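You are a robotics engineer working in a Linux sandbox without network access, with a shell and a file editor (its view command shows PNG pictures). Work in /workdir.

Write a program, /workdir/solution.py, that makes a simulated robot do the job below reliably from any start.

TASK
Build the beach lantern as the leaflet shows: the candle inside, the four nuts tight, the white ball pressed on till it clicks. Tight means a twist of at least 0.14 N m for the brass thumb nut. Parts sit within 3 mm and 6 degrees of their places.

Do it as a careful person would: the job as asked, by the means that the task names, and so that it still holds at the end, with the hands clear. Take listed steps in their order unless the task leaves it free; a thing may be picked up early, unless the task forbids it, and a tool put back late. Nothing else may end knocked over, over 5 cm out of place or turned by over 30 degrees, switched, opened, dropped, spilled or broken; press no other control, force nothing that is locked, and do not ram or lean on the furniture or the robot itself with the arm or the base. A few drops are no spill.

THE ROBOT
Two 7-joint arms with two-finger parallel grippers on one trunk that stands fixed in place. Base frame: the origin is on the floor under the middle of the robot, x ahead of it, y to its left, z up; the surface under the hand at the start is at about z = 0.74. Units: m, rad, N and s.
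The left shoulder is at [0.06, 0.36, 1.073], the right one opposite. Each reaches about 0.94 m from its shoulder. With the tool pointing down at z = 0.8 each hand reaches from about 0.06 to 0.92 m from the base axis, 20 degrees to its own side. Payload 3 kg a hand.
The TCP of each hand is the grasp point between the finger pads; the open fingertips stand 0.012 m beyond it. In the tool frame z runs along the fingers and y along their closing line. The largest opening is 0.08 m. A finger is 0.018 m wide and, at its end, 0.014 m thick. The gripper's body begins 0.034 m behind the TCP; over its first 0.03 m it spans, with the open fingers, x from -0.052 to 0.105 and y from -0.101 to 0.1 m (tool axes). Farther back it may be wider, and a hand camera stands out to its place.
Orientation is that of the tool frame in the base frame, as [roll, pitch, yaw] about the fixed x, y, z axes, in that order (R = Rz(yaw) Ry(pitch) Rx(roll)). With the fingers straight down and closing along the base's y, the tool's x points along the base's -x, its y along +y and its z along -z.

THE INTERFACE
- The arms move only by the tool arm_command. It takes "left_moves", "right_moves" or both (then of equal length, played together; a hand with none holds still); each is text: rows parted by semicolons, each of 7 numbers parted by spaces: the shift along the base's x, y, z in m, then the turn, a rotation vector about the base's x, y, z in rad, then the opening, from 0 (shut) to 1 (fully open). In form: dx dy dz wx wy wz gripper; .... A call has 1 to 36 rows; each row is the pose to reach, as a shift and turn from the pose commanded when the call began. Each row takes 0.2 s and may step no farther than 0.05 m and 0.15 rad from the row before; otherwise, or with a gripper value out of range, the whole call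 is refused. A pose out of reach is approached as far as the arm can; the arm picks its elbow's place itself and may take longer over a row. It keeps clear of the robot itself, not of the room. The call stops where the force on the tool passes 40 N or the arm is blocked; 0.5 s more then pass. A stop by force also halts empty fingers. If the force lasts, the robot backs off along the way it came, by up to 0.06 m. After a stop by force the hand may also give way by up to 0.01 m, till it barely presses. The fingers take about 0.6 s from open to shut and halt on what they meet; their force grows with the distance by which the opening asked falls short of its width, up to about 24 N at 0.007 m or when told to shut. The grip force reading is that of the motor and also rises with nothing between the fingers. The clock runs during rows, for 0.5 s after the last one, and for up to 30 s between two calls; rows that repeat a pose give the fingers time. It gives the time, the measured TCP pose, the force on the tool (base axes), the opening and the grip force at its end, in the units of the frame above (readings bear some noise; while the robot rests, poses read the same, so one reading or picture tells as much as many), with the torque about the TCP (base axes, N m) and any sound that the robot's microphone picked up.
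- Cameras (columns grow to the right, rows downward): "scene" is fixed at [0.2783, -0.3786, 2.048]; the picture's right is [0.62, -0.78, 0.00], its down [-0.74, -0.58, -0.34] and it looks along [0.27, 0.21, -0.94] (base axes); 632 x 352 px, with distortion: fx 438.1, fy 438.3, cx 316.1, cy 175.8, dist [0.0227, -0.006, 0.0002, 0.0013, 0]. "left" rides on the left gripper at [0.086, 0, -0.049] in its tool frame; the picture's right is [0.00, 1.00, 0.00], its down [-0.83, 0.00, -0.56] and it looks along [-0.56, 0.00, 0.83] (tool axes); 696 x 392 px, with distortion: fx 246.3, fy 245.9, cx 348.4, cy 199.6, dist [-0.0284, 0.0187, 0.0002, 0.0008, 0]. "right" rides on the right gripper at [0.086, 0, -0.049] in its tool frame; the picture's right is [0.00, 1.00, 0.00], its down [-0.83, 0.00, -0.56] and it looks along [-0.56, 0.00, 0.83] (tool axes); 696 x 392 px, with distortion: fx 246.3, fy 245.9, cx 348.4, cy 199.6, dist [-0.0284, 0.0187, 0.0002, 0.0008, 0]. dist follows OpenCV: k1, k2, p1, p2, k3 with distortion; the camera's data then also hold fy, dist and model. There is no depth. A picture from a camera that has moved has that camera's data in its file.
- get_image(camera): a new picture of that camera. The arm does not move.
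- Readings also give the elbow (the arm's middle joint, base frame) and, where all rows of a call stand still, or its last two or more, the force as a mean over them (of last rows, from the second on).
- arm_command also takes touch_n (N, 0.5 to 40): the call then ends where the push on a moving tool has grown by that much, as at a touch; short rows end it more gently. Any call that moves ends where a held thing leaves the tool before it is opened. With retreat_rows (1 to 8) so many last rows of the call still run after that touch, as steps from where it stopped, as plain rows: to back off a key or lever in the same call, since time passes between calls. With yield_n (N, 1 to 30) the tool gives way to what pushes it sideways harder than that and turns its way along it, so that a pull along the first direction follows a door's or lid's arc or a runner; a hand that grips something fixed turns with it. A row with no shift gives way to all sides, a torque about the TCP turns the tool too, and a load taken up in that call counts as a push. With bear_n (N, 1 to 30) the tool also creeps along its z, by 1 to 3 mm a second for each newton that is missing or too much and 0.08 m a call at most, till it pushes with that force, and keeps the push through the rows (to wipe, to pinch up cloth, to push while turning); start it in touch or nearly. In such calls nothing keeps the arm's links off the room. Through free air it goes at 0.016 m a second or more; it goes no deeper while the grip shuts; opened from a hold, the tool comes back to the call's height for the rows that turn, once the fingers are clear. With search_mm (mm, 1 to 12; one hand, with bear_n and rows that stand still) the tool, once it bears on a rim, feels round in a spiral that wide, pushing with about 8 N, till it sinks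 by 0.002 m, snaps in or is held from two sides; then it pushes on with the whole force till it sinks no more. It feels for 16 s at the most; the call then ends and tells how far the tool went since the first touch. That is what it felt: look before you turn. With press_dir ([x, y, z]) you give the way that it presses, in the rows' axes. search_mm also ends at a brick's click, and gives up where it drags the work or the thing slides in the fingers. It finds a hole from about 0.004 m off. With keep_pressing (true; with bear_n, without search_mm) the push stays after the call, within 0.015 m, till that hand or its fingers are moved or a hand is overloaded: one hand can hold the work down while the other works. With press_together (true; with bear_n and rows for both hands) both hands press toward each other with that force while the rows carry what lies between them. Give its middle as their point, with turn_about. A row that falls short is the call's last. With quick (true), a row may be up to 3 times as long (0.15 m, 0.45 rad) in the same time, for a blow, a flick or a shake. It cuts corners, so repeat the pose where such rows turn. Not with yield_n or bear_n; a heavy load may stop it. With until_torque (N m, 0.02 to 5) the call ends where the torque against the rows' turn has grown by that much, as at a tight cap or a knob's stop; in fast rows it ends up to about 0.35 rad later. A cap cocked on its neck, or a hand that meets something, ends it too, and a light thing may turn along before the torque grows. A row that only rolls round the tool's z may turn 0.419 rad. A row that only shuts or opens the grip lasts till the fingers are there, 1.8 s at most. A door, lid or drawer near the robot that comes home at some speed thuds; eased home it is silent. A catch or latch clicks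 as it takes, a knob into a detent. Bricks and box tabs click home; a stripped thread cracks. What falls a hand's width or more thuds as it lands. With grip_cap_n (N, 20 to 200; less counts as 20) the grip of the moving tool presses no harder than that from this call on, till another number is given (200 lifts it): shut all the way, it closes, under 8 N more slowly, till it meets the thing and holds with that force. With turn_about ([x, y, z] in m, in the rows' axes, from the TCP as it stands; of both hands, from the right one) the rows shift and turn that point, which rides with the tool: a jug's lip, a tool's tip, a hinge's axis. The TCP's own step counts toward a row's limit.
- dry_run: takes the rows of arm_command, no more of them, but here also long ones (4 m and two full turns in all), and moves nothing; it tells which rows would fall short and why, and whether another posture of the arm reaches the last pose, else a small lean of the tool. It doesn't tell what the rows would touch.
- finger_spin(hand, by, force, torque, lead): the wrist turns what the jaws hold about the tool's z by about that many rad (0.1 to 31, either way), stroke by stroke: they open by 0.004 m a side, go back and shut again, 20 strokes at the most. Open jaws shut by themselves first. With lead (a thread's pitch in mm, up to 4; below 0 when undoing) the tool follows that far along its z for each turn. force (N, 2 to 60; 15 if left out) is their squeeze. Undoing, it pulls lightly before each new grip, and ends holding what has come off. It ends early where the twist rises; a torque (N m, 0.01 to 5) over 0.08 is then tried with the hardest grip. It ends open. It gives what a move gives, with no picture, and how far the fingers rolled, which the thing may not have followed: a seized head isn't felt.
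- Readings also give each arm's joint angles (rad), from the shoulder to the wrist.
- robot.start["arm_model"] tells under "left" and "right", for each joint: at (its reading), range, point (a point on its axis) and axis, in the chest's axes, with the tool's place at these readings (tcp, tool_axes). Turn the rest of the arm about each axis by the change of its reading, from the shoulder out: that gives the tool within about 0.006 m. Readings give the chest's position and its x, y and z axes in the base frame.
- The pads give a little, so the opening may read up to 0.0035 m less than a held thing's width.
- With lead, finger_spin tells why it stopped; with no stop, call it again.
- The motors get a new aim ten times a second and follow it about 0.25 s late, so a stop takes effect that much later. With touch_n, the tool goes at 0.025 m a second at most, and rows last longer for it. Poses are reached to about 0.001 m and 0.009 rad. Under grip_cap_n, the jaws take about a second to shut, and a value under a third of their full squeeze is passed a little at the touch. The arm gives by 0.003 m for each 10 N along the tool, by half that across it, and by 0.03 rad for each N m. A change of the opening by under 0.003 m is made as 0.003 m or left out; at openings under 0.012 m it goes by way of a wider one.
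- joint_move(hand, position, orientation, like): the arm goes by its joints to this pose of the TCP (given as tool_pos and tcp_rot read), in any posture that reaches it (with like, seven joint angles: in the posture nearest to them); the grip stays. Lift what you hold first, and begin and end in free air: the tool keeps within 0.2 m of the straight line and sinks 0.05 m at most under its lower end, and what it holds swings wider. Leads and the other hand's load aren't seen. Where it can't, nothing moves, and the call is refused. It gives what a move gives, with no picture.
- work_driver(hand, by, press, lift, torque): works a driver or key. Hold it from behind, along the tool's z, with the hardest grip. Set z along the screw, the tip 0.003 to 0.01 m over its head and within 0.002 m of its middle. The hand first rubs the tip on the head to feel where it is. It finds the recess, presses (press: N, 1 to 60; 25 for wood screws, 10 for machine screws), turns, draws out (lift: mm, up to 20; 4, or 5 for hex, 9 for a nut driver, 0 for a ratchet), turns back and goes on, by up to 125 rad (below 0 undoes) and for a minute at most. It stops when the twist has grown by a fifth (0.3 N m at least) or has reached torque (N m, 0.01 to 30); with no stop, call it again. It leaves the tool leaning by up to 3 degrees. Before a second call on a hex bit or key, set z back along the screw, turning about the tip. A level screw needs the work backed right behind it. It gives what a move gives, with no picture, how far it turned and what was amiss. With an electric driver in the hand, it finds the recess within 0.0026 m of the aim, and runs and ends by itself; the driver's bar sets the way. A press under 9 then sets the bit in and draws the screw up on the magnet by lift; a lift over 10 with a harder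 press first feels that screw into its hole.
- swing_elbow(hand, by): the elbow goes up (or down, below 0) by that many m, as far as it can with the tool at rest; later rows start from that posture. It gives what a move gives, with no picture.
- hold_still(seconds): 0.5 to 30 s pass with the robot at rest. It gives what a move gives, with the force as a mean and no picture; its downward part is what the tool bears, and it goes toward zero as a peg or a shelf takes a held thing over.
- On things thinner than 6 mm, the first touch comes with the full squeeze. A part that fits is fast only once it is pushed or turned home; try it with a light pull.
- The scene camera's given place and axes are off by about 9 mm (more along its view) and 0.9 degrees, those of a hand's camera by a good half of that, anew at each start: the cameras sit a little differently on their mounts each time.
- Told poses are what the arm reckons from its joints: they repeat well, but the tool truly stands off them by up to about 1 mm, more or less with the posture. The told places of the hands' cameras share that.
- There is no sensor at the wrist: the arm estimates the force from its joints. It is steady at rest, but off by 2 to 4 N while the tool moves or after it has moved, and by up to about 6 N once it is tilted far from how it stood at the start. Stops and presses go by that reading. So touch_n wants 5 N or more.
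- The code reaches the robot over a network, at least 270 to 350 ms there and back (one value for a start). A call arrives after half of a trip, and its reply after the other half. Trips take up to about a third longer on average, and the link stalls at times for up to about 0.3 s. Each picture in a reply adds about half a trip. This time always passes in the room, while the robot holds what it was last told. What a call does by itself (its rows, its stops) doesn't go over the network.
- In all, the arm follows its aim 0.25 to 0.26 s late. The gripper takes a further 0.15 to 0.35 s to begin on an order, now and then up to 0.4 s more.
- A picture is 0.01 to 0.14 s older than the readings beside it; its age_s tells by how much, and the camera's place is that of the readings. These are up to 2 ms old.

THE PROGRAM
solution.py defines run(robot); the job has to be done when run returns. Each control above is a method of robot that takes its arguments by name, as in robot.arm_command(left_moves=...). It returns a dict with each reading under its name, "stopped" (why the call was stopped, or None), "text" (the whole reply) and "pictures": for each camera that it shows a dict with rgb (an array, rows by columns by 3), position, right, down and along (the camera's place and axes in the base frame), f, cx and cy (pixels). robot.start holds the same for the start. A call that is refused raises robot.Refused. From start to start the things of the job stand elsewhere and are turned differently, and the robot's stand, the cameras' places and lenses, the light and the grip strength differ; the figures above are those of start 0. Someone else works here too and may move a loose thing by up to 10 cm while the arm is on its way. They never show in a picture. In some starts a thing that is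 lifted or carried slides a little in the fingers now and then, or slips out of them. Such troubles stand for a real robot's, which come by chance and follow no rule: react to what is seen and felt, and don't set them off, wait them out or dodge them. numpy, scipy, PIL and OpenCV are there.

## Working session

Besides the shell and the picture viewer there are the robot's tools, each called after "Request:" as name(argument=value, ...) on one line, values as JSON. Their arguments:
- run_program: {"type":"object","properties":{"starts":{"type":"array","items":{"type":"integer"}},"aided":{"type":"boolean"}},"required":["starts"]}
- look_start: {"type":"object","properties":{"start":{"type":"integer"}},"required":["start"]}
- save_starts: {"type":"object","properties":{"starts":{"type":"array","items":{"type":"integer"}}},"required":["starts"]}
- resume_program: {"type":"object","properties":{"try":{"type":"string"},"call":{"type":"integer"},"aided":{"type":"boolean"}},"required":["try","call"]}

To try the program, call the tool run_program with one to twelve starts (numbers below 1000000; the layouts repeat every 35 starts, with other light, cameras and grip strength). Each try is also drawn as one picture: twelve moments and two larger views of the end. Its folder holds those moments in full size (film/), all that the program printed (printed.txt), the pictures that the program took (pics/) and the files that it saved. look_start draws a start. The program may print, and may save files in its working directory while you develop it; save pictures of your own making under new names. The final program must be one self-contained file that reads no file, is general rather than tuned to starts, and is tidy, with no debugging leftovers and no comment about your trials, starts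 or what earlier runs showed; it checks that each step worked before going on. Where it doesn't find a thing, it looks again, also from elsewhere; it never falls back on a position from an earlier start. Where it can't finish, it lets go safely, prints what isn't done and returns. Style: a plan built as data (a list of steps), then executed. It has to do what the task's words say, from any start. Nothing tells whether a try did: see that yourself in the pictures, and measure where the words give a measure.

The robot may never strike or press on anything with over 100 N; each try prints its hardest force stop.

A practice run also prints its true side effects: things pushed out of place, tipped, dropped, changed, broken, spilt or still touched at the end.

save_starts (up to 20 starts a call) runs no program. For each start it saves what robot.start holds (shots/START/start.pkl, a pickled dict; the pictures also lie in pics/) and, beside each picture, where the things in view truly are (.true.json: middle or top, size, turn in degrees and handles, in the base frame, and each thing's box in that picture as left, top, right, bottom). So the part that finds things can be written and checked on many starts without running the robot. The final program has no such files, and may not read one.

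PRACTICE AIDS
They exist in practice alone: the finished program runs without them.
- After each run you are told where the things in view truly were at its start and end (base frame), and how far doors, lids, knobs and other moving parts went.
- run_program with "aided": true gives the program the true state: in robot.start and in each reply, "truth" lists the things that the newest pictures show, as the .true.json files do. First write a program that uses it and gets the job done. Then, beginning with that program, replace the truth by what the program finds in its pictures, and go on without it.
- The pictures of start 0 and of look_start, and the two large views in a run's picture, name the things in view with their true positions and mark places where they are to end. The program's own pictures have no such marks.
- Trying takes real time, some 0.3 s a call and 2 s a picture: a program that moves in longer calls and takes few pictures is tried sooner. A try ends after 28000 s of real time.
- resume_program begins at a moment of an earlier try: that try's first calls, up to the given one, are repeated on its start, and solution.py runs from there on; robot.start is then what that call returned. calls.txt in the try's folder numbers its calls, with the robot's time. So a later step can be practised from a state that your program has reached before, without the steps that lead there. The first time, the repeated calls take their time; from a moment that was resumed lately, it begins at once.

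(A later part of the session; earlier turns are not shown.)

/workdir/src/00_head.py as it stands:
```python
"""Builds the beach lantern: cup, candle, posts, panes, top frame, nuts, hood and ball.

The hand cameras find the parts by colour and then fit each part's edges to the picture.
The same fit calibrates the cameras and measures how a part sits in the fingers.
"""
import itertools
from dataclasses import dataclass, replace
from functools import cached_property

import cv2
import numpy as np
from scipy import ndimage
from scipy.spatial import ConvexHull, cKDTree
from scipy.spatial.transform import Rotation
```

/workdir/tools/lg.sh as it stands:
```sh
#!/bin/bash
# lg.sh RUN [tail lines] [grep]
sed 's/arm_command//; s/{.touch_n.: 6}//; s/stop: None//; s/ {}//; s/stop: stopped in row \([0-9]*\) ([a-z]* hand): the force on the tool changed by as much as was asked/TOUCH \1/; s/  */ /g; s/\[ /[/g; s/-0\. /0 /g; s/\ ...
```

```bash
cd /workdir; W=330 tools/lg.sh 011_start30 900 | awk '/STEP 13/,/STEP 15/' | head -40; echo ...; W=300 tools/lg.sh 011_start30 900 | awk '/STEP 17/,/END/' | grep -v held
```

```text
[256 571] STEP 13 screw nut 1 tight
[259 582] f91 nut 774.9,322.3,743.3 y-0.0 d3.6 sh 0.82 31
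[261 585] f92 nut 774.2,321,741.2 y-0.0 d1.4 sh 0.75 55
[266 597] f93 held nut d -0.4,0.3,-0.2 0,0,0 sh 0.81 21 gap 0.0175
[266 597] f94 lantern 443.9,-30.1 y132.8 d 2.6,0.5 sh 0.69 97
[266 597] f95 guide 378.7,-26.9 y132.8 d 1.2,0.7 sh 0.58 7
[268 599] f96 held nut d 0,0.1,0 0,0,0 sh 0.81 21 gap 0.0175
[268 599] f97 lantern 444.6,-30.2 y131.8 d 0.7,-0.1 sh 0.56 73
[268 599] f98 guide 378.7,-26.1 y131.8 d 0.5,0.5 sh 0.50 6
[270 601] seated 378.7,-25.5,883.6 left to go -0.5,-0.5 rot 0,0,0 
[271 604] L 378,-26.2,888.1 F 1.5,-0.2,1.9 gap 0.0175 TOUCH 
[273 667] L finger_spin {'hand': 'left', 'by': 31, 'lead': 0.8, 'torque': 0.2} 373.4,-19.8,883.9 F 1.4,-1,-0.1 gap 0.0287 {'fingers rolled': 18.151, 'strokes': 7}
[275 729] L finger_spin {'hand': 'left', 'by': 31, 'lead': 0.8, 'torque': 0.2} 371.3,-16.7,882.5 F 0.9,0.4,0.8 gap 0.0287 {'fingers rolled': 15.708, 'strokes': 6}
[277 774] L finger_spin {'hand': 'left', 'by': 31, 'lead': 0.8, 'torque': 0.2} 370.3,-15.8,882.9 F 1.3,0,0.4 gap 0.0287 the twist at the wrist rose to the torque asked for {'fingers rolled': 4.014, 'strokes': 5}
[281 778] STEP 14 screw nut 3 tight
[284 789] f99 nut 594.4,-201.5,744.9 y-0.0 d2.7 sh 0.81 30
[286 793] f100 nut 594.2,-199.8,742 y0.0 d1.7 sh 0.69 52
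[291 802] f101 held nut d 0.2,0.1,0.1 0,0,0 sh 0.81 21 gap 0.0178
[291 802] f102 lantern 443.3,-27.4 y131.9 d -1.3,2.9 sh 0.34 121
[291 802] RAISED Trouble('the lantern is not where it was')
[312 846] f103 lantern 436.3,-24 y127.8 d -8.3,6.2 sh 0.66 646
[312 846] FOUND hood:792,-445 nut:837,-354 nut:546,39 ball:675,-407
[312 846] STEP 14 screw nut 3 tight
[314 852] f104 held nut d 0.3,0.1,0.1 0,0,0 sh 0.81 21 gap 0.0175
[314 852] f105 lantern 436.2,-23.6 y127.5 d -0.1,0.4 sh 0.66 252
[314 852] f106 guide 501.8,-32.4 y127.5 d -0.3,-0.1 sh 1.00 13
[316 854] f107 held nut d 0,0,0 0,0,0 sh 0.81 21 gap 0.0175
[316 854] f108 lantern 436.2,-23.5 y127.4 d 0,0.1 sh 0.66 252
[316 854] f109 guide 501.7,-32.5 y127.4 d -0.4,-0.2 sh 0.92 11
[318 857] seated 501.9,-32,884.1 left to go -0.1,-0.1 rot 0,0,0 
[319 860] R 503.6,-31.8,890.5 F -1,-0.2,0.5 gap 0.0175 TOUCH 
[321 922] R finger_spin {'hand': 'right', 'by': 31, 'lead': 0.8, 'torque': 0.2} 502.6,-32.5,887.9 F 0.1,-0.4,0.2 gap 0.0287 {'fingers rolled': 19.024, 'strokes': 7}
[323 983] R finger_spin {'hand': 'right', 'by': 31, 'lead': 0.8, 'torque': 0.2} 503.8,-33.9,885.1 F -2.6,-0.5,-1 gap 0.0287 {'fingers rolled': 15.708, 'strokes': 6}
[325 1020] R finger_spin {'hand': 'right', 'by': 31, 'lead': 0.8, 'torque': 0.2} 503.7,-34.1,885.5 F -0.5,-1.4,-0.2 gap 0.0283 the twist at the wrist rose to the torque asked for {'fingers rolled': 2.723, 'strokes': 4}
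[329 1023] STEP 15 screw nut 2 tight
...
[400 1476] STEP 17 set the hood into the frame
[401 1482] R 793.1,-445.1,841.2 F -1.5,0,-1.1 gap 0.0536 {'hardest press of base, trunk or arm so far': '125 N', 'stops so far': 1}
[402 1482] f127 hood 791.6,-445.9,740.2 y-0.0 d0.9 sh 0.83 128
[403 1486] R 792.5,-446.3,801.2 F -1.7,-0.3,1.3 gap 0.0536 {'hardest press of base, trunk or arm so far': '125 N', 'stops so far': 1}
[404 1486] f128 hood 791.7,-445.8,740.1 y-0.0 d0.1 sh 0.85 258
[405 1489] R 792.6,-446.2,781.6 F -1.7,-1,-0.4 gap 0.0536 {'hardest press of base, trunk or arm so far': '125 N', 'stops so far': 1}
[406 1491] R 792.5,-446.1,781.7 F -1.7,-1,-0.3 gap 0.0364 {'hardest press of base, trunk or arm so far': '125 N', 'stops so far': 1}
[407 1494] R 792,-445.8,970.5 F -2.1,-1.9,-1.5 gap 0.0364 {'hardest press of base, trunk or arm so far': '125 N', 'stops so far': 1}
[408 1498] R 429.8,-29.9,953.6 F 0,-1.9,-0.3 gap 0.0364 {'hardest press of base, trunk or arm so far': '125 N', 'stops so far': 1}
[409 1498] f130 lantern 428.5,-27.5 y124.7 d -0.5,2.5 sh 0.75 218
[409 1498] f131 guide 428.7,-27.6 y124.7 d 0.2,-0.1 sh 0.87 77
[410 1501] R 430.8,-28,938.3 F -1.3,-2.5,1.3 gap 0.0364 {'hardest press of base, trunk or arm so far': '125 N', 'stops so far': 1}
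[411 1501] f133 lantern 428.5,-27.4 y124.6 d -0.1,0.1 sh 0.73 231
[411 1501] f134 guide 428.7,-27.4 y124.6 d 0.2,0 sh 0.93 83
[412 1504] R 430.2,-27.1,916.5 F -2.7,-1.9,0.9 gap 0.0364 {'hardest press of base, trunk or arm so far': '125 N', 'stops so far': 1}
[413 1504] seated 429.6,-27.5,903.4 left to go 0,0.2 rot 0,0,0 
[414 1508] R 430.1,-27.3,904.7 F -3.2,-2.1,1.7 gap 0.0364 TOUCH {'hardest press of base, trunk or arm so far': '125 N', 'stops so far': 1}
[415 1509] R 430.2,-27.4,904.7 F -3.1,-2,1.9 gap 0.0542 {'hardest press of base, trunk or arm so far': '125 N', 'stops so far': 1}
[416 1511] R 430.4,-27.7,954 F -3.1,-0.2,-0.7 gap 0.0542 {'hardest press of base, trunk or arm so far': '125 N', 'stops so far': 1}
[417 1511] STEP 18 press the ball on
[418 1517] R 675.2,-406.4,813.3 F -2,-1.7,0.7 gap 0.0343 {'hardest press of base, trunk or arm so far': '125 N', 'stops so far': 1}
[419 1517] f135 ball 675,-407.4,739.8 y-0.0 d0.4 sh 1.00 30
[420 1520] R 676,-408.2,773.6 F -1.6,0.9,2.7 gap 0.0343 {'hardest press of base, trunk or arm so far': '125 N', 'stops so far': 1}
[421 1520] f136 ball 674.9,-407.3,739.6 y-0.0 d0.1 sh 1.00 60
[422 1523] R 676.3,-407.4,753.2 F -1.7,-0.1,1.6 gap 0.0343 {'hardest press of base, trunk or arm so far': '125 N', 'stops so far': 1}
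[423 1524] R 676.3,-407.4,753.3 F -1.6,-0.3,1.7 gap 0.0199 {'hardest press of base, trunk or arm so far': '125 N', 'stops so far': 1}
[424 1528] R 675.8,-407,972.6 F -0.5,-1.2,1.1 gap 0.0199 {'hardest press of base, trunk or arm so far': '125 N', 'stops so far': 1}
[425 1532] R 430,-27.6,963 F -0.6,-2.3,1.6 gap 0.0199 {'hardest press of base, trunk or arm so far': '125 N', 'stops so far': 1}
[426 1532] f138 lantern 428.3,-26.7 y124.7 d -0.2,0.7 sh 0.70 294
[426 1532] f139 guide 428.5,-26.6 y124.7 d 0.2,0.2 sh 0.68 88
[427 1534] R 429.6,-26.4,961 F -0.5,-2.2,1.6 gap 0.0199 {'hardest press of base, trunk or arm so far': '125 N', 'stops so far': 1}
[428 1534] f141 lantern 428.5,-26.9 y124.8 d 0.2,-0.2 sh 0.72 304
[428 1534] f142 guide 428.7,-26.6 y124.8 d 0.1,0.3 sh 0.71 92
[429 1537] R 429.2,-26.4,938.4 F -2,-0.5,1.3 gap 0.0199 {'hardest press of base, trunk or arm so far': '125 N', 'stops so far': 1}
[430 1537] seated 428.9,-26.3,922.4 left to go 0.5,-0.1 rot 0,0,0 
[431 1541] R 429.9,-26.3,923.6 F -3.1,-1.8,2 gap 0.0199 TOUCH {'hardest press of base, trunk or arm so far': '125 N', 'stops so far': 1}
[433 1544] R {'touch_n': 28} 430.1,-26.4,921.9 F -5.5,-3.5,2.5 gap 0.0196 TOUCH {'heard': 'snap', 'hardest press of base, trunk or arm so far': '125 N', 'stops so far': 1}
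[435 1546] R 430,-26.4,921.9 F -2.4,-2.1,-1 gap 0.0336 {'hardest press of base, trunk or arm so far': '125 N', 'stops so far': 1}
[436 1548] R 430.9,-26.9,964.7 F -2.5,-1.5,-1.5 gap 0.0336 {'hardest press of base, trunk or arm so far': '125 N', 'stops so far': 1}
[437 1548] STEP 19 take the hands away
[438 1552] R 380.3,-380.3,1049.9 F -2.2,0.1,-0.3 gap 0.0336 {'hardest press of base, trunk or arm so far': '125 N', 'stops so far': 1}
[438 1552] END
```

```bash
cd /workdir && ls && wc -l src/*.py dev/*.py tools/* && cat src/00_head.py src/10_geometry.py src/20_shapes.py src/25_parts.py
```

```text
dev
exp
pics
runs
shots
solution.py
src
start0
tools
view
     15 src/00_head.py
     71 src/10_geometry.py
    113 src/20_shapes.py
    145 src/25_parts.py
    178 src/30_vision.py
    160 src/35_search.py
    128 src/40_arm.py
    120 src/50_scene.py
    123 src/55_planning.py
    265 src/60_steps.py
     38 src/90_run.py
    116 dev/95_dev.py
     12 tools/E.pkl
     45 tools/E2.pkl
     87 tools/ba.py
     62 tools/ba2.py
     14 tools/build.py
     37 tools/cal1.py
     12 tools/cal2.py
     18 tools/col.py
     16 tools/col2.py
     10 tools/crop.py
     37 tools/data.py
     10 tools/dbg.py
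     29 tools/det0.py
     26 tools/det1.py
     19 tools/det2.py
     34 tools/dims.py
     13 tools/edges.py
     20 tools/gam.py
     22 tools/geo.py
     12 tools/leaf.py
      3 tools/lg.sh
     14 tools/mont.py
     20 tools/mos.py
     35 tools/plan.py
      0 tools/scenes
     33 tools/show.py
     12 tools/st.py
      8 tools/sub.py
     15 tools/summ.py
      8 tools/v1.py
   2155 totalwc: tools/scenes: Is a directory
```

```bash
cd /workdir && cat src/30_vision.py src/35_search.py
```

```text
# ---------------------------------------------------------------------------------------------
# Pictures and edge fitting
# ---------------------------------------------------------------------------------------------

class View:
    """A hand camera's picture, with the places that it was taken from."""

    def __init__(self, picture, arm):
        self.arm = arm
        self.gap = arm.gap
        self.rgb = np.asarray(picture["rgb"], np.float32)
        self.light = (self.rgb / 255) ** 2.2
        left, _, right = np.linalg.svd(np.array([picture[k] for k in ("right", "down", "along")]).T)
        self.told = pose(picture["position"], left @ right)
        self.tool = self.told @ inverse(MOUNT)
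        self.focal = np.array([picture["f"], picture.get("fy", picture["f"])])
        self.centre = np.array([picture["cx"], picture["cy"]])
        self.distortion = picture.get("dist", np.zeros(5))

    @property
    def camera(self):
        return self.told @ self.arm.mount_error

    def pixels(self, points):
        """Where points in the camera's frame show; far off the picture if they are behind it."""
        k1, k2, p1, p2, k3 = self.distortion
        x, y = (np.clip(points[..., k] / np.maximum(points[..., 2], 1e-4), -3, 3) for k in (0, 1))
        r2 = x * x + y * y
        radial = 1 + r2 * (k1 + r2 * (k2 + r2 * k3))
        bent = np.stack([x * radial + 2 * p1 * x * y + p2 * (r2 + 2 * x * x),
                         y * radial + p1 * (r2 + 2 * y * y) + 2 * p2 * x * y], axis=-1)
        return np.where((r2 < 4)[..., None], bent * self.focal + self.centre, -1e4)

    def project(self, points):
        return self.pixels(carry(inverse(self.camera), points))

    def inside(self, pixels, border=4):
        return ((pixels > border) & (pixels < np.array(self.rgb.shape[1::-1]) - 1 - border)).all(axis=-1)

    @cached_property
    def fingers(self):
        return [(solid, self.tool) for solid in finger_solids(self.gap, 0.003)]

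    @cached_property
    def wood(self):
        """The colour of the table, in linear light and of unit length."""
        pixels = self.project(grid(TABLE, (0.4, 0.84), (-0.5, 0.33), 0.01))
        colours = unit(sample(self.light, pixels)[self.inside(pixels)])
        return unit(np.median(np.vstack([colours] + [self.arm.wood] * 150), axis=0))

    @cached_property
    def tints(self):
        """For each named colour, how surely each pixel has it."""
        log = np.log(cv2.GaussianBlur(self.light, (0, 0), 0.7) / self.wood + 0.003) / 2.2
        red, yellow = log[..., 0] - log[..., 1], log[..., 1] - log[..., 2]
        dark = ramp(np.median(log[..., 1]) - log[..., 1], 0.8, 1.2) * ramp(red, 0, 0.1)
        tints = {"blue": ramp(-yellow, 0.4, 0.6),
                 "green": ramp(-red, 0.15, 0.35) * ramp(yellow - red, 0.05, 0.2) * ramp(yellow, -0.5, -0.35),
                 "pale": ramp(-red - yellow, 0.08, 0.25) * ramp(red, -0.4, -0.3),
                 "brass": np.maximum(ramp(yellow, 0.15, 0.5), dark),
                 "copper": ramp(red, 0.15, 0.35)}
        return {name: tint.astype(np.float32) for name, tint in tints.items()}

    def clear_of(self, bodies):
        """A mask that is zero where the bodies show."""
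        mask = np.ones(self.rgb.shape[:2], np.float32)
        for solid, place in bodies:
            points = carry(inverse(self.camera) @ place, solid.wire)
            pixels = self.pixels(points)
            pixels = pixels[pixels[:, 0] > -1e3]
            if len(pixels):
                cv2.fillConvexPoly(mask, cv2.convexHull(pixels.round().astype(np.int32)), 0)
        return cv2.erode(mask, np.ones((5, 5)))


def ramp(values, low, high):
    return np.clip((values - low) / (high - low), 0, 1)


def grid(z, xs, ys, cell):
    return np.stack(np.meshgrid(np.arange(*xs, cell), np.arange(*ys, cell), [z], indexing="ij"), axis=-1)[:, :, 0]


def sample(image, pixels, how=cv2.INTER_LINEAR):
    pixels = pixels.astype(np.float32)
    return cv2.remap(image, pixels[..., 0], pixels[..., 1], how)


class Sighting:
    """One shape in one view; frame(x) gives its pose in the camera's frame for the unknowns x."""

    def __init__(self, view, shape, frame, blockers=()):
        self.view, self.shape, self.frame, self.blockers = view, shape, frame, blockers
        self.points = self.found = self.normals = self.strong = None

    def predict(self, x):
        """Works out where the unhidden edges should show, and their outward normals."""
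        view, frame = self.view, self.frame(x)
        points, tangents, outward = self.shape.outline(inverse(frame)[:3, 3])
        pixels = view.pixels(carry(frame, points))
        use = view.inside(pixels, 6)
        for solid, place in self.view.fingers + list(self.blockers):
            camera = inverse(place) @ view.camera
            use &= ~solid.hides(camera[:3, 3], carry(camera @ frame, points), 0.0008)
        points, pixels = points[use], pixels[use]
        along = view.pixels(carry(frame, points + 1e-4 * tangents[use])) - pixels
        normals = unit(along[:, ::-1] * (1, -1))
        off = view.pixels(carry(frame, points + 1e-4 * outward[use])) - pixels
        self.points, self.normals = points, normals * np.sign(dot(off, normals))[:, None]
        return pixels

    def strength(self, pixels, offsets):
        """How strong an edge lies at each offset along the normals."""
        line = pixels[:, None] + self.normals[:, None] * offsets[None, :, None]
        across = (self.normals[:, ::-1] * (1, -1))[:, None]
        inner, outer = (sum(sample(self.view.light, line + side * self.normals[:, None] + k * across,
                                   cv2.INTER_CUBIC) for k in (-0.8, 0, 0.8)) / 3 for side in (-0.5, 0.5))
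        brightness = np.linalg.norm(inner, axis=-1).mean(axis=1) + 0.01
        step = (inner - outer) / brightness[:, None, None]
        if self.shape.tone is not None:
            return np.maximum(step @ self.shape.tone, 0)
        # Grain and shadows only change how much of the wood's colour there is, so that counts less.
        wood = self.view.wood
        return np.linalg.norm(step - 0.8 * (step @ wood)[..., None] * wood, axis=-1)

    def search(self, x, window):
        """Finds the edge that lies best within so many pixels of each predicted one."""
        pixels = self.predict(x)
        if not len(pixels):
            self.found, self.strong = pixels, np.zeros(0, bool)
            return
        offsets = np.arange(-window - 1.5, window + 1.51, 0.25)
        strength = self.strength(pixels, offsets)
        peaks = (strength >= ndimage.maximum_filter1d(strength, 5, axis=1)) & (np.abs(offsets) <= window)
        best = (strength * peaks * np.exp(-0.5 * (offsets / window) ** 2)).argmax(axis=1)
        rows = np.arange(len(best))
        height = strength[rows, best] * peaks[rows, best]
        weight = np.maximum(strength - 0.6 * height[:, None], 0) * (np.abs(offsets - offsets[best, None]) <= 1.5)
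        self.found = pixels + self.normals * (weight @ offsets / (weight.sum(axis=1) + 1e-9))[:, None]
        self.strong = height > EDGE_FLOOR

    def misses(self, x):
        """Pixels between the predicted and the found edges."""
        return dot(self.view.pixels(carry(self.frame(x), self.points)) - self.found, self.normals)


class Fit:
    """Fits unknowns, known to be zero within their spreads, to the edges of some sightings.

    One more unknown takes up the part of a pixel by which all outlines seem swollen or shrunk.
    """

    def __init__(self, sightings, spreads, windows=(5, 3, 2, 1.5), start=None):
        spreads = np.append(spreads, 0.3)
        x = np.zeros(len(spreads)) if start is None else np.append(start, 0)

        def misses(values):
            return [s.misses(values[:-1]) + values[-1] for s in sightings]

        for window in windows:
            for sighting in sightings:
                sighting.search(x[:-1], window)
            strong = np.concatenate([s.strong for s in sightings])
            miss = np.concatenate(misses(x))
            slopes = np.array([(np.concatenate(misses(x + 1e-6 * e)) - miss) / 1e-6 for e in np.eye(len(x))]).T
            step = np.zeros(len(x))
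            for scale in np.geomspace(window, max(0.6, window / 3), 6):
                weight = strong / (1 + ((miss + slopes @ step) / scale) ** 2) ** 2
                information = slopes.T @ (slopes * weight[:, None]) + np.diag(spreads ** -2)
                step = -np.linalg.solve(information, slopes.T @ (weight * miss) + x / spreads ** 2)
            x = x + step
        self.x = x[:-1]
        self.surprise = ((x / spreads) ** 2).sum()
        agreeing = [s.strong & (np.abs(miss) < 0.9) for s, miss in zip(sightings, misses(x))]
        self.count = int(sum(a.sum() for a in agreeing))
        self.share = self.count / max(1, sum(len(a) for a in agreeing))
        self.shares = [a.mean() if len(a) else 0.0 for a in agreeing]


# ---------------------------------------------------------------------------------------------
# Searching the table
# ---------------------------------------------------------------------------------------------

CELL = 0.002


def from_above(views, images, masks, points):
    """The mean, over the views, of what their images show at the points; near views count more."""
    total = weights = 0
    for view, image, mask in zip(views, images, masks):
        pixels = view.project(points)
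        weight = sample(mask, pixels) * 0.1 / ((points - view.camera[:3, 3]) ** 2).sum(axis=-1)
        total, weights = total + weight * sample(image, pixels), weights + weight
    return total / (weights + 0.05)


def stencil(marks, yaw, cell):
    """A filter that takes the mean round an outline, and in its holes, from the mean within it."""
    reach = int(np.linalg.norm(marks[0][:, :2], axis=1).max() / cell) + 7
    zones = np.zeros((2 * reach + 1, 2 * reach + 1), np.uint8)
    for k, loop in enumerate(marks):
        cells = carry(upright(0, 0, 0, yaw), loop)[:, 1::-1] / cell + reach
        cv2.fillPoly(zones, [(cells * 16).round().astype(np.int32)], 2 if k else 1, shift=4)
    away = ndimage.distance_transform_edt(zones == 0)
    others = [zone / zone.sum() for zone in ((away > 1.2) & (away < 5.2), zones == 2) if zone.any()]
    return ((zones == 1) / (zones == 1).sum() - np.mean(others, axis=0)).astype(np.float32)


def matches(image, points, marks, yaws, cell):
    """Scores and poses at which an image from above matches the marks, best first."""
    scores = np.array([cv2.filter2D(image.astype(np.float32), -1, stencil(marks, yaw, cell),
                                    borderType=cv2.BORDER_REPLICATE) for yaw in yaws])
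    tops = ndimage.maximum_filter(scores, 9, mode=("wrap", "nearest", "nearest"))
    found = [(scores[k, i, j], upright(*points[i, j] - marks[0][0, 2] * UP, yaws[k]))
             for k, i, j in np.argwhere((scores == tops) & (scores > 0.05))]
    return sorted(found, key=lambda pair: -pair[0])


def candidates(views, kind, bounds, bodies=(), yaws=None):
    """Scores and poses of the places that have a kind's colour in its outline, best first."""
    points = grid(TABLE + kind.rest + kind.marks[0][0, 2], *bounds, CELL)
    masks = [view.clear_of(view.fingers + list(bodies)) for view in views]
    tint = from_above(views, [view.tints[kind.tint] for view in views], masks, points)
    if yaws is None:
        yaws = np.arange(0, 2 * np.pi / kind.turns, 0.06) if kind.turns else [0.0]
    return matches(tint, points, kind.marks, yaws, CELL)


def refine(views, kind, place, spreads, windows=(5, 3, 2, 1.5), bodies=()):
    """Fits a standing part's pose to the views; the spreads go along and about its own axes."""
    fit = Fit([Sighting(view, kind.shape, lambda x, seen=inverse(view.camera) @ place: seen @ twist(x), bodies)
               for view in views], spreads, windows)
    return place @ twist(fit.x), fit


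def refine_together(views, parts, about, spreads, windows, around):
    """Fits one level shift and turn, about a pose, to parts that stand fast together."""
    def sighting(view, part):
        seen, offset = inverse(view.camera) @ about, inverse(about) @ part.place
        blockers = [body for other in around if other is not part and other.kind is not BASE for body in other.bodies()]
        return Sighting(view, part.kind.shape, lambda x: seen @ upright(x[0], x[1], 0, x[2]) @ offset, blockers)

    fit = Fit([sighting(view, part) for view in views for part in parts], spreads, windows)
    return about @ upright(fit.x[0], fit.x[1], 0, fit.x[2]) @ inverse(about), fit


def refine_held(view, kind, place):
    """A held part's pose in the tool's frame: about as it was, or else slid down and swung."""
    tool = inverse(view.camera) @ view.tool
    down = -view.tool[2, :3]

    def attempt(slide, spreads, windows):
        start = shifted(place, slide * down)
        fit = Fit([Sighting(view, kind.shape, lambda x: tool @ twist(x) @ start)], spreads, windows)
        return twist(fit.x) @ start, fit

    steady = attempt(0, (0.0007, 0.0005, 0.0004, 0.006, min(kind.sway, 0.006), 0.006), (4, 3, 2, 1.5))
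    slid = [attempt(slide, (0.0015, 0.0005, 0.002, 0.006, kind.sway, 0.006), (6, 4, 3, 2, 1.5))
            for slide in np.arange(0, 0.02, 0.003)]
    best = max(slid, key=lambda pair: pair[1].share - 0.01 * pair[1].surprise)
    return best if best[1].share > steady[1].share + 0.08 else steady


def find(views, kind, count, bounds, bodies):
    """Up to so many poses at which both the colour and the edges of a kind of part show."""
    found = []
    options = candidates(views, kind, bounds, bodies, yaws=[0.0] if kind is POST else None)
    for score, place in options[:36 if kind is PANE else count + 3]:
        if score > 0.4 * options[0][0] and score > (0.1 if kind is PANE else 0.3):
            near = [view for view in views if view.inside(view.project(place[:3, 3]), 10)]
            near = sorted(near, key=lambda view: apart(view.camera, place))[:10] or views[:1]
            place = by_grooves(near, place) if kind is POST else place
            place, fit = refine(near, kind, place, (0.008, 0.008, *kind.play), kind.windows)
            if fit.share > 0.45:
                found.append((fit.share + (kind is not PANE) * score, place))
    chosen = []
    for _, place in sorted(found, key=lambda pair: -pair[0]):
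        if all(apart(place, other) > (0.04 if kind is PANE else 0.015) for other in chosen):
            chosen.append(place)
    return chosen[:count]


def by_grooves(views, place):
    """A post's pose from the pattern on its top, turned so that the grooves face its x and y."""
    x, y, z = carry(place, POST.shape.height * UP)
    points = grid(z, (x - 0.02, x + 0.02), (y - 0.02, y + 0.02), 0.0005)
    images = [np.minimum(view.light[..., 2] / (np.percentile(sample(view.light[..., 2], view.project(points)), 93) + 1e-3), 1)
              for view in views]
    top = from_above(views, images, [view.clear_of(view.fingers) for view in views], points)
    options = matches(top, points, POST_TOP, np.arange(0, 2 * np.pi, 0.05), 0.0005)
    return options[0][1] if options else place


def calibrate(views, plates):
    """Fits each camera's true place on its hand together with the places of the blue plates."""
    arms = list(dict.fromkeys(view.arm for view in views))

    def frame(view, number):
        own, plate = 6 * arms.index(view.arm), 6 * (len(arms) + number)
        return lambda x: inverse(view.told @ twist(x[own:own + 6])) @ plates[number][1] @ twist(x[plate:plate + 6])

    spreads = [0.01] * 6 * len(arms) + [0.02, 0.02, 0.0002, 0.001, 0.001, 0.1] * len(plates)
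    start = None
    for some in ([view for view in views if view.tool[2, 3] > 1], views, views):
        fit = Fit([Sighting(view, kind.shape, frame(view, k)) for view in some for k, (kind, _) in enumerate(plates)],
                  spreads, (14, 10, 6, 4, 2, 1.5), start)
        start = fit.x
    for k, arm in enumerate(arms):
        arm.mount_error = twist(fit.x[6 * k:6 * k + 6])
    return fit


def table_bounds(views):
    """The table's front edge and its right and left edges: the strongest long lines near them."""
    points = grid(TABLE, (0.2, 1.0), (-0.72, 0.54), CELL)
    masks = [view.clear_of(view.fingers) for view in views]
    seen = from_above(views, masks, masks, points)
    colour = np.dstack([np.log(from_above(views, [view.light[..., k] for view in views], masks, points)
                               / (seen + 1e-3) + 0.01) for k in range(3)])
    colour[seen < 0.6] = np.nan

    def edge(strips, places, low, high):
        change = np.linalg.norm(np.nan_to_num(strips[4:] - strips[:-4]).mean(axis=1), axis=-1)
        places = places[2:-2]
        return places[(change * (places > low) * (places < high)).argmax()]

    xs, ys = points[:, 0, 0], points[0, :, 1]
    lengthwise = colour[xs > 0.4].swapaxes(0, 1)
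    return (edge(colour[:, np.abs(ys) < 0.4], xs, 0.2, 0.42),
            edge(lengthwise, ys, -0.72, -0.45), edge(lengthwise, ys, 0.28, 0.54))


def find_leaflet(views):
    _, place = candidates(views, LEAFLET, ((0.6, 1.1), (-0.45, 0.35)), yaws=np.linspace(-0.15, 0.15, 11))[0]
    fits = [refine(views, LEAFLET, shifted(place, (0, y, 0)), (0.02, 0.03, FIXED, FIXED, FIXED, 0.05), (12, 8, 5, 3, 2))
            for y in (-0.03, 0, 0.03, 0.06)]
    return max(fits, key=lambda pair: pair[1].share)[0]
```

```bash
cd /workdir && cat src/40_arm.py src/50_scene.py src/55_planning.py
```

```text
# ---------------------------------------------------------------------------------------------
# The arms
# ---------------------------------------------------------------------------------------------

class Trouble(Exception):
    """Something did not go as it should; the step may be tried again."""


class Arm:
    """One arm, with what is known of its tool and its camera."""

    def __init__(self, robot, name):
        self.robot, self.name = robot, name
        self.side = 1 if name == "left" else -1
        self.shoulder = np.array([0.06, 0.36 * self.side, 1.073])
        self.home = stance((0.38, 0.38 * self.side, 1.05))
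        self.mount_error = np.eye(4)
        self.wood = unit(np.array([1.0, 0.62, 0.27]))
        self.bias = np.eye(4)
        self.opening = FULL_OPENING
        self.held = None
        self.note(robot.start)
        self.tool = self.reading

    def note(self, reply):
        self.reply = reply
        self.reading = pose(reply[self.name + "_tool_pos"],
                            Rotation.from_euler("xyz", reply[self.name + "_tcp_rot"]).as_matrix())
        self.gap = reply[self.name + "_finger_gap"]
        self.force = np.array(reply[self.name + "_contact_force"])

    def look(self):
        """Takes a picture; its camera data also tell best where the tool stands."""
        view = View(self.robot.get_image(camera=self.name)["pictures"][self.name], self)
        self.tool = view.tool
        self.bias = inverse(self.reading) @ view.tool
        return view

    def azimuth(self, tool):
        return np.arctan2(*(tool[:3, 3] - self.shoulder)[1::-1])

    def wrist_turn(self, tool):
        """How far the wrist is turned from the middle of its range."""
        yaw = np.arctan2(-tool[0, 1], tool[1, 1])
        return wrapped(yaw - self.azimuth(tool) + self.side * QUARTER / 2)

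    def stretch(self, tool):
        """Distance from the shoulder to the wrist."""
        axis = tool[:3, 2]
        flange = tool[:3, 3] - 0.207 * axis - self.shoulder
        return np.linalg.norm(flange - 0.088 * unit(flange - axis * (flange @ axis)))

    def strain(self, tool):
        """How awkward a pose is, and the way up from it; infinite where the arm can't take it."""
        stretch = max(self.stretch(tool), self.stretch(shifted(tool, (0.99 - tool[2, 3]) * UP)))
        wrist = abs(self.wrist_turn(tool))
        lean = tool[:2, 2]
        outward = lean @ heading(self.azimuth(tool))[:2]
        if stretch > 0.71 or wrist > 2.65 or np.linalg.norm(lean) - outward > 0.32 or self.side * tool[1, 3] < -0.16:
            return np.inf
        return 15 * max(0, stretch - 0.65) + 0.12 * max(0, wrist - 0.8) ** 2 + 2.5 * np.linalg.norm(lean)

    def line(self, start, goal, step):
        """Poses from start to goal, no farther apart than step; the wrist keeps to its range."""
        yaws = [self.wrist_turn(p) + self.azimuth(p) - self.side * QUARTER / 2 for p in (start, goal)]
        lean, last_lean = (turn(-yaw * UP) @ p[:3, :3] for yaw, p in zip(yaws, (start, goal)))
        swing, shift = turn_vector(last_lean @ lean.T), goal[:3, 3] - start[:3, 3]
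        angle = np.hypot(yaws[1] - yaws[0], np.linalg.norm(swing))
        count = max(1, int(np.ceil(max(np.linalg.norm(shift) / step, angle / 0.13))))
        return [pose(start[:3, 3] + k * shift,
                     turn((yaws[0] + k * (yaws[1] - yaws[0])) * UP) @ turn(k * swing) @ lean)
                for k in np.arange(1, count + 1) / count]

    def play(self, poses, **options):
        """Runs one call through the poses and tells whether it was stopped."""
        rows = [(*(p[:3, 3] - self.tool[:3, 3]), *turn_vector(p[:3, :3] @ self.tool[:3, :3].T),
                 self.opening / FULL_OPENING) for p in poses]
        text = "; ".join(" ".join(f"{value:.5f}" for value in row) for row in rows)
        self.note(self.robot.arm_command(**{self.name + "_moves": text}, **options))
        stopped = bool(self.reply["stopped"])
        self.tool = self.reading @ self.bias if stopped or "bear_n" in options else poses[-1]
        return stopped

    def follow(self, poses, **options):
        """Runs through any number of poses and tells whether it was stopped."""
        while poses:
            turned_by = np.cumsum([np.linalg.norm(turn_vector(b[:3, :3] @ a[:3, :3].T))
                                   for a, b in zip([self.tool] + poses, poses[:36])])
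            count = int((turned_by < 3).sum())
            if self.play(poses[:count], **options):
                return True
            poses = poses[count:]
        return False

    def go(self, *goals, step=0.04, first=()):
        """Moves through free air along straight lines, resting at each goal."""
        poses = list(first)
        for goal in goals:
            poses += self.line(poses[-1] if poses else self.tool, goal, step) + [goal]
        if self.follow(poses):
            raise Trouble(f"the {self.name} hand was stopped on its way")
        if np.linalg.norm((self.reading @ self.bias - self.tool)[:3, 3]) > 0.006:
            self.tool = self.reading @ self.bias
            raise Trouble(f"the {self.name} hand fell short")

    def aim(self, place):
        """The tool pose that brings the held part into a place.

        The wrist can't make very small turns, so then the part's underside alone is aimed.
        """
        tool = place @ inverse(self.held.place)
        if np.linalg.norm(turn_vector(tool[:3, :3] @ self.tool[:3, :3].T)) < 0.012:
            return pose(place[:3, 3] - self.tool[:3, :3] @ self.held.place[:3, 3], self.tool[:3, :3])
        return tool

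    def holds(self):
        """Whether the fingers still have what they took."""
        return self.held is not None and abs(self.gap - self.held.kind.width) < min(0.005, 0.6 * self.held.kind.width)

    def feel(self, goal, step=0.004, force=6):
        """Moves gently to the goal and tells whether it touched something on the way."""
        return self.follow(self.line(self.tool, goal, step) + [goal], touch_n=force)

    def set_fingers(self, opening):
        self.opening = opening
        self.play([self.tool])


# ---------------------------------------------------------------------------------------------
# What stands where, and how much room that leaves
# ---------------------------------------------------------------------------------------------

class Clutter:
    """Bodies, each a solid with its pose, made ready for clearance checks."""

    def __init__(self, bodies):
        self.bodies = [(solid, inverse(place)) for solid, place in bodies]
        wires = [carry(place, solid.wire) for solid, place in bodies]
        self.boxes = np.array([(wire.min(axis=0), wire.max(axis=0)) for wire in wires])
        self.points = np.vstack(wires)

    def room(self, other, frame, most=0.03):
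        """The gap between these bodies and the others, which are placed at the frame."""
        return min(self.gap_to(carry(frame, other.points), most),
                   other.gap_to(carry(inverse(frame), self.points), most))

    def gap_to(self, points, most):
        points = points[((points > self.boxes.min(axis=(0, 1)) - most) & (points < self.boxes.max(axis=(0, 1)) + most)).all(axis=1)]
        if len(points):
            near = ((self.boxes[:, 0] - most < points.max(axis=0)) & (self.boxes[:, 1] + most > points.min(axis=0))).all(axis=1)
            for k in np.flatnonzero(near):
                solid, into = self.bodies[k]
                most = min(most, solid.distance(carry(into, points)).min())
        return most


def fixed_together(solids):
    return [(solid, np.eye(4)) for solid in solids]


class Scene:
    """The lantern so far, base first, and the loose parts and the fixtures, as last seen."""

    def __init__(self):
        self.lantern, self.loose, self.fixtures = [], [], []
        self.bounds = None
        self.failed = []        # tool poses from which a part could not be taken

    def furnish(self, views):
        """Finds the table's edges, the leaflet and the walls."""
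        front, right, left = table_bounds(views)
        leaflet = find_leaflet(views)
        back = leaflet[0, 3] + 0.2
        self.bounds = (front, back - 0.01), (right, left)
        self.fixtures = Part(LEAFLET, leaflet).bodies() + fixed_together(
            [box((front, back), (right - 0.1, right - 0.005), (TABLE, 1.3)),
             box((back, back + 0.1), (right, left), (TABLE, 1.3))])

    def add_racks(self):
        """Takes the racks to lie under the rows of posts and panes."""
        for kind, half_width, overhang, height in ((POST, 0.018, 0.03, 0.01), (PANE, 0.057, 0.03, 0.02)):
            row = np.array([part.place[:2, 3] for part in self.of_kind(kind)])
            if len(row) > 1:
                along = np.linalg.svd(row - row.mean(axis=0))[2][0]
                self.fixtures.append((slab(np.ptp(row @ along) / 2 + overhang, half_width, 0, height),
                                      upright(*row.mean(axis=0), TABLE, np.arctan2(along[1], along[0]))))

    def identify(self, views, held=()):
        """Finds the lantern and the loose parts afresh; each hides its place from those after it."""
        if self.lantern:
            self.find_lantern(views)
        self.loose = []
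        bodies = self.fixtures[:1] + [body for part in self.lantern for body in part.bodies()]
        for kind in (BASE, FRAME, POST, PANE, HOOD, CANDLE, CUP, NUT, BALL):
            missing = kind.count - sum(part.kind is kind for part in [*self.lantern, *held])
            for place in find(views, kind, missing, self.bounds, bodies) if missing else []:
                self.loose.append(Part(kind, place))
                if kind is not FRAME:
                    bodies = bodies + self.loose[-1].bodies()

    def find_lantern(self, views):
        """Looks for the lantern where it was, and else wherever its uppermost blue plate shows."""
        def attempt(change):
            parts = [Part(part.kind, change @ part.place) for part in self.lantern]
            near = sorted(views, key=lambda view: apart(view.camera, parts[0].place))[:4]
            correction, fit = refine_together(near, [part for part in parts if part.kind is not PANE], parts[0].place,
                                              (0.006, 0.006, 0.08), (8, 5, 3, 2, 1.5), parts)
            return fit.share, correction @ change

        share, change = attempt(np.eye(4))
        if share < 0.6:
            plate = [part for part in self.lantern if part.kind.tint == "blue"][-1]
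            options = candidates(views, replace(plate.kind, rest=plate.place[2, 3] - TABLE), self.bounds)[:3]
            share, change = max([(share, change)] + [attempt(way @ inverse(level(plate.place))) for _, place in options
                                                     for way in ways_round(plate.kind, place)], key=lambda pair: pair[0])
        if share < 0.45:
            raise Trouble("the lantern is not to be seen")
        self.move_lantern(change)

    def begin_lantern(self, base):
        self.loose.remove(base)
        base.place = upright(*base.place[:2, 3], TABLE, yaw_of(base.place))
        self.lantern = [base] + [Part(ROD, base.place @ upright(*rod, 0)) for rod in RODS]

    def move_lantern(self, change):
        for part in self.lantern:
            part.place = change @ part.place

    @property
    def origin(self):
        """The frame in which the seats are given."""
        return self.lantern[0].place

    def of_kind(self, kind):
        return [part for part in self.loose if part.kind is kind]

    def top(self):
        """The height of the tallest part."""
        return max([TABLE + ROD_TOP] + [part.place[2, 3] + part.kind.shape.height for part in self.lantern])

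    def bodies(self, without=None):
        return self.fixtures + [body for part in self.lantern + self.loose if part is not without for body in part.bodies()]

    def misgiving(self, tool):
        """How often a part could not be taken from about this pose."""
        return sum(apart(tool, other) < 0.015 and np.abs(tool - other).max() < 0.4 for other in self.failed)


# ---------------------------------------------------------------------------------------------
# Choosing grips, places and ways
# ---------------------------------------------------------------------------------------------

HAND_BODY = Clutter(fixed_together(HAND))


class Judge:
    """Rates tool poses for taking or leaving one part: lower is better, infinite won't do."""

    def __init__(self, scene, part):
        self.clutter = Clutter(scene.bodies(without=part))
        self.fingers = Clutter(fixed_together(finger_solids(part.kind.opening)))
        self.known = {}

    def rate(self, arm, tool):
        key = (arm, (tool.round(4) + 0.0).tobytes())
            self.known[key] = arm.strain(tool)
            if self.known[key] < np.inf:
                self.known[key] += self.crowding(tool)

    def crowding(self, tool):
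        room = min(self.clutter.room(HAND_BODY, tool), carry(tool, HAND_BODY.points)[:, 2].min() - TABLE)
        if room < 0.004:
            return np.inf
        finger_room = self.clutter.room(self.fingers, shifted(tool, 0.003 * UP), 0.012)
        return np.inf if finger_room < 0.002 else 20 * max(0, 0.02 - room) + 40 * (0.012 - finger_room)


@dataclass
class Transfer:
    """Which arm takes which part by which grip, and the pose in which it leaves it."""

    cost: float
    arm: Arm
    part: Part
    grip: np.ndarray
    goal: np.ndarray


def best_transfer(scene, arms, parts, goals, straight=False):
    """The easiest way to bring one of the parts into one of the poses, or None."""
    best = Transfer(np.inf, None, None, None, None)
    for part in parts:
        judge = Judge(scene, part)
        grips = [grip for grip in part.kind.grips if not straight or grip[2, 2] < -0.999]
        takes = [(arm.strain(level(part.place) @ grip), arm, grip) for arm in arms for grip in grips]
        for strain, arm, grip in sorted(takes, key=lambda take: take[0]):
            if strain >= best.cost:
                break
            tool = level(part.place) @ grip
            cost = judge.rate(arm, tool) + 10 * np.linalg.norm(grip[:2, 3]) + scene.misgiving(tool)
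            for goal in goals if cost < best.cost else []:
                total = cost + judge.rate(arm, goal @ grip) + 0.1 * abs(arm.wrist_turn(goal @ grip) - arm.wrist_turn(tool))
                if total < best.cost:
                    best = Transfer(total, arm, part, grip, goal)
    return best if best.arm else None


def free_spots(scene, part, site=None):
    """Near places on the table with room all round for a small part, best first."""
    (front, _), (right, left) = scene.bounds
    points = grid(TABLE, (max(front + 0.08, 0.38), 0.74), (right + 0.16, left - 0.1), 0.02).reshape(-1, 3)
    reach = np.linalg.norm(part.kind.shape.wire[:, :2], axis=1).max()
    bodies = scene.bodies(without=part) + ([] if site is None else Part(BASE, site).bodies())
    others = np.vstack([carry(place, solid.wire) for solid, place in bodies])
    tall = others[:, 2] > TABLE + 0.04
    room, hand_room = (cKDTree(some[:, :2]).query(points[:, :2])[0] for some in (others, others[tall]))
    cost = (np.linalg.norm(points - part.place[:3, 3], axis=1)
            + 8 * np.maximum(0, 0.05 + reach - room) + 4 * np.maximum(0, 0.12 - hand_room))
    return [pose(points[k]) for k in np.argsort(cost) if room[k] > max(reach + 0.025, 0.065)]


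def building_sites(scene, base):
    """Poses for the base, best first, each with the small parts that are in the way there."""
    small = [part for part in scene.loose if part.kind.turns == 0]
    heavy = Clutter(scene.fixtures + [body for part in scene.loose if part not in [base, *small] for body in part.bodies()])
    plate = BASE.shape.solids[0]
    footprint = Clutter(fixed_together([plate]))
    radii = np.array([part.kind.shape.wire[:, 0].max() for part in small])
    centres = np.array([part.place[:3, 3] for part in small]) + 0.01 * UP
    front = scene.bounds[0][0]
    here = level(base.place)
    places = [here] + [upright(*point, yaw) for point in grid(TABLE, (0.44, 0.64), (-0.1, 0.06), 0.01).reshape(-1, 3)
                       for yaw in yaw_of(here) + np.arange(-3, 3) * QUARTER / 6]
    sites = []
    for place in places:
        rods = carry(place, square(0.047, 0))
        reach = np.hypot(rods[:, 0] - 0.06, np.abs(rods[:, 1]) + 0.36).max()
        if reach < 0.75 and np.abs(rods[:, 1]).max() < 0.15 and rods[:, 0].min() > front + 0.05:
            room = heavy.room(footprint, place, 0.06)
            gaps = plate.distance(carry(inverse(place), centres)) - radii
            if room > (0.012 if place is not here else -np.inf):
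                cost = (10 * max(0, reach - 0.7) + 20 * (0.06 - room) + 0.3 * (place is not here)
                        + 3 * np.linalg.norm(place[:2, 3] - (0.52, -0.02))
                        + np.interp(gaps, (0.03, 0.06), (0.7, 0)).sum())
                sites.append((cost, place, [part for part, gap in zip(small, gaps) if gap < 0.03]))
    return [site[1:] for site in sorted(sites, key=lambda site: site[0])]


def clear_way(scene, arm, goal, floor):
    """Waypoints up, across and down to the goal, with all that the hand holds above the floor."""
    held = arm.held.bodies() if arm.held else []
    hand = Clutter(fixed_together(HAND + finger_solids(arm.opening)) + held)
    clutter = Clutter(scene.bodies())
    ends = arm.tool, goal
    hang = max(end[2, 3] - carry(end, hand.points)[:, 2].min() for end in ends)
    lowest = max(floor + hang, min(end[2, 3] for end in ends))
    for margin in (0.02, 0.008):
        for height in np.arange(lowest, 1.12, 0.02):
            first, last = (shifted(end, max(0, height - end[2, 3]) * UP) for end in ends)
            needed = min(margin, *(0.8 * clutter.room(hand, end) for end in (first, last)))
            for back in (0, 0.08, 0.16) if needed > min(margin, 0.009) - 1e-6 else ():
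                turning = [shifted(end, -back * heading(arm.azimuth(end))) for end in (first, last)]
                way = [first] + turning * (back > 0) + [last]
                poses = [p for a, b in zip(way, way[1:]) for p in arm.line(a, b, 0.02)]
                if all(clutter.room(hand, p) >= needed for p in poses):
                    return way + [goal]
    raise Trouble(f"there is no clear way for the {arm.name} hand")
```

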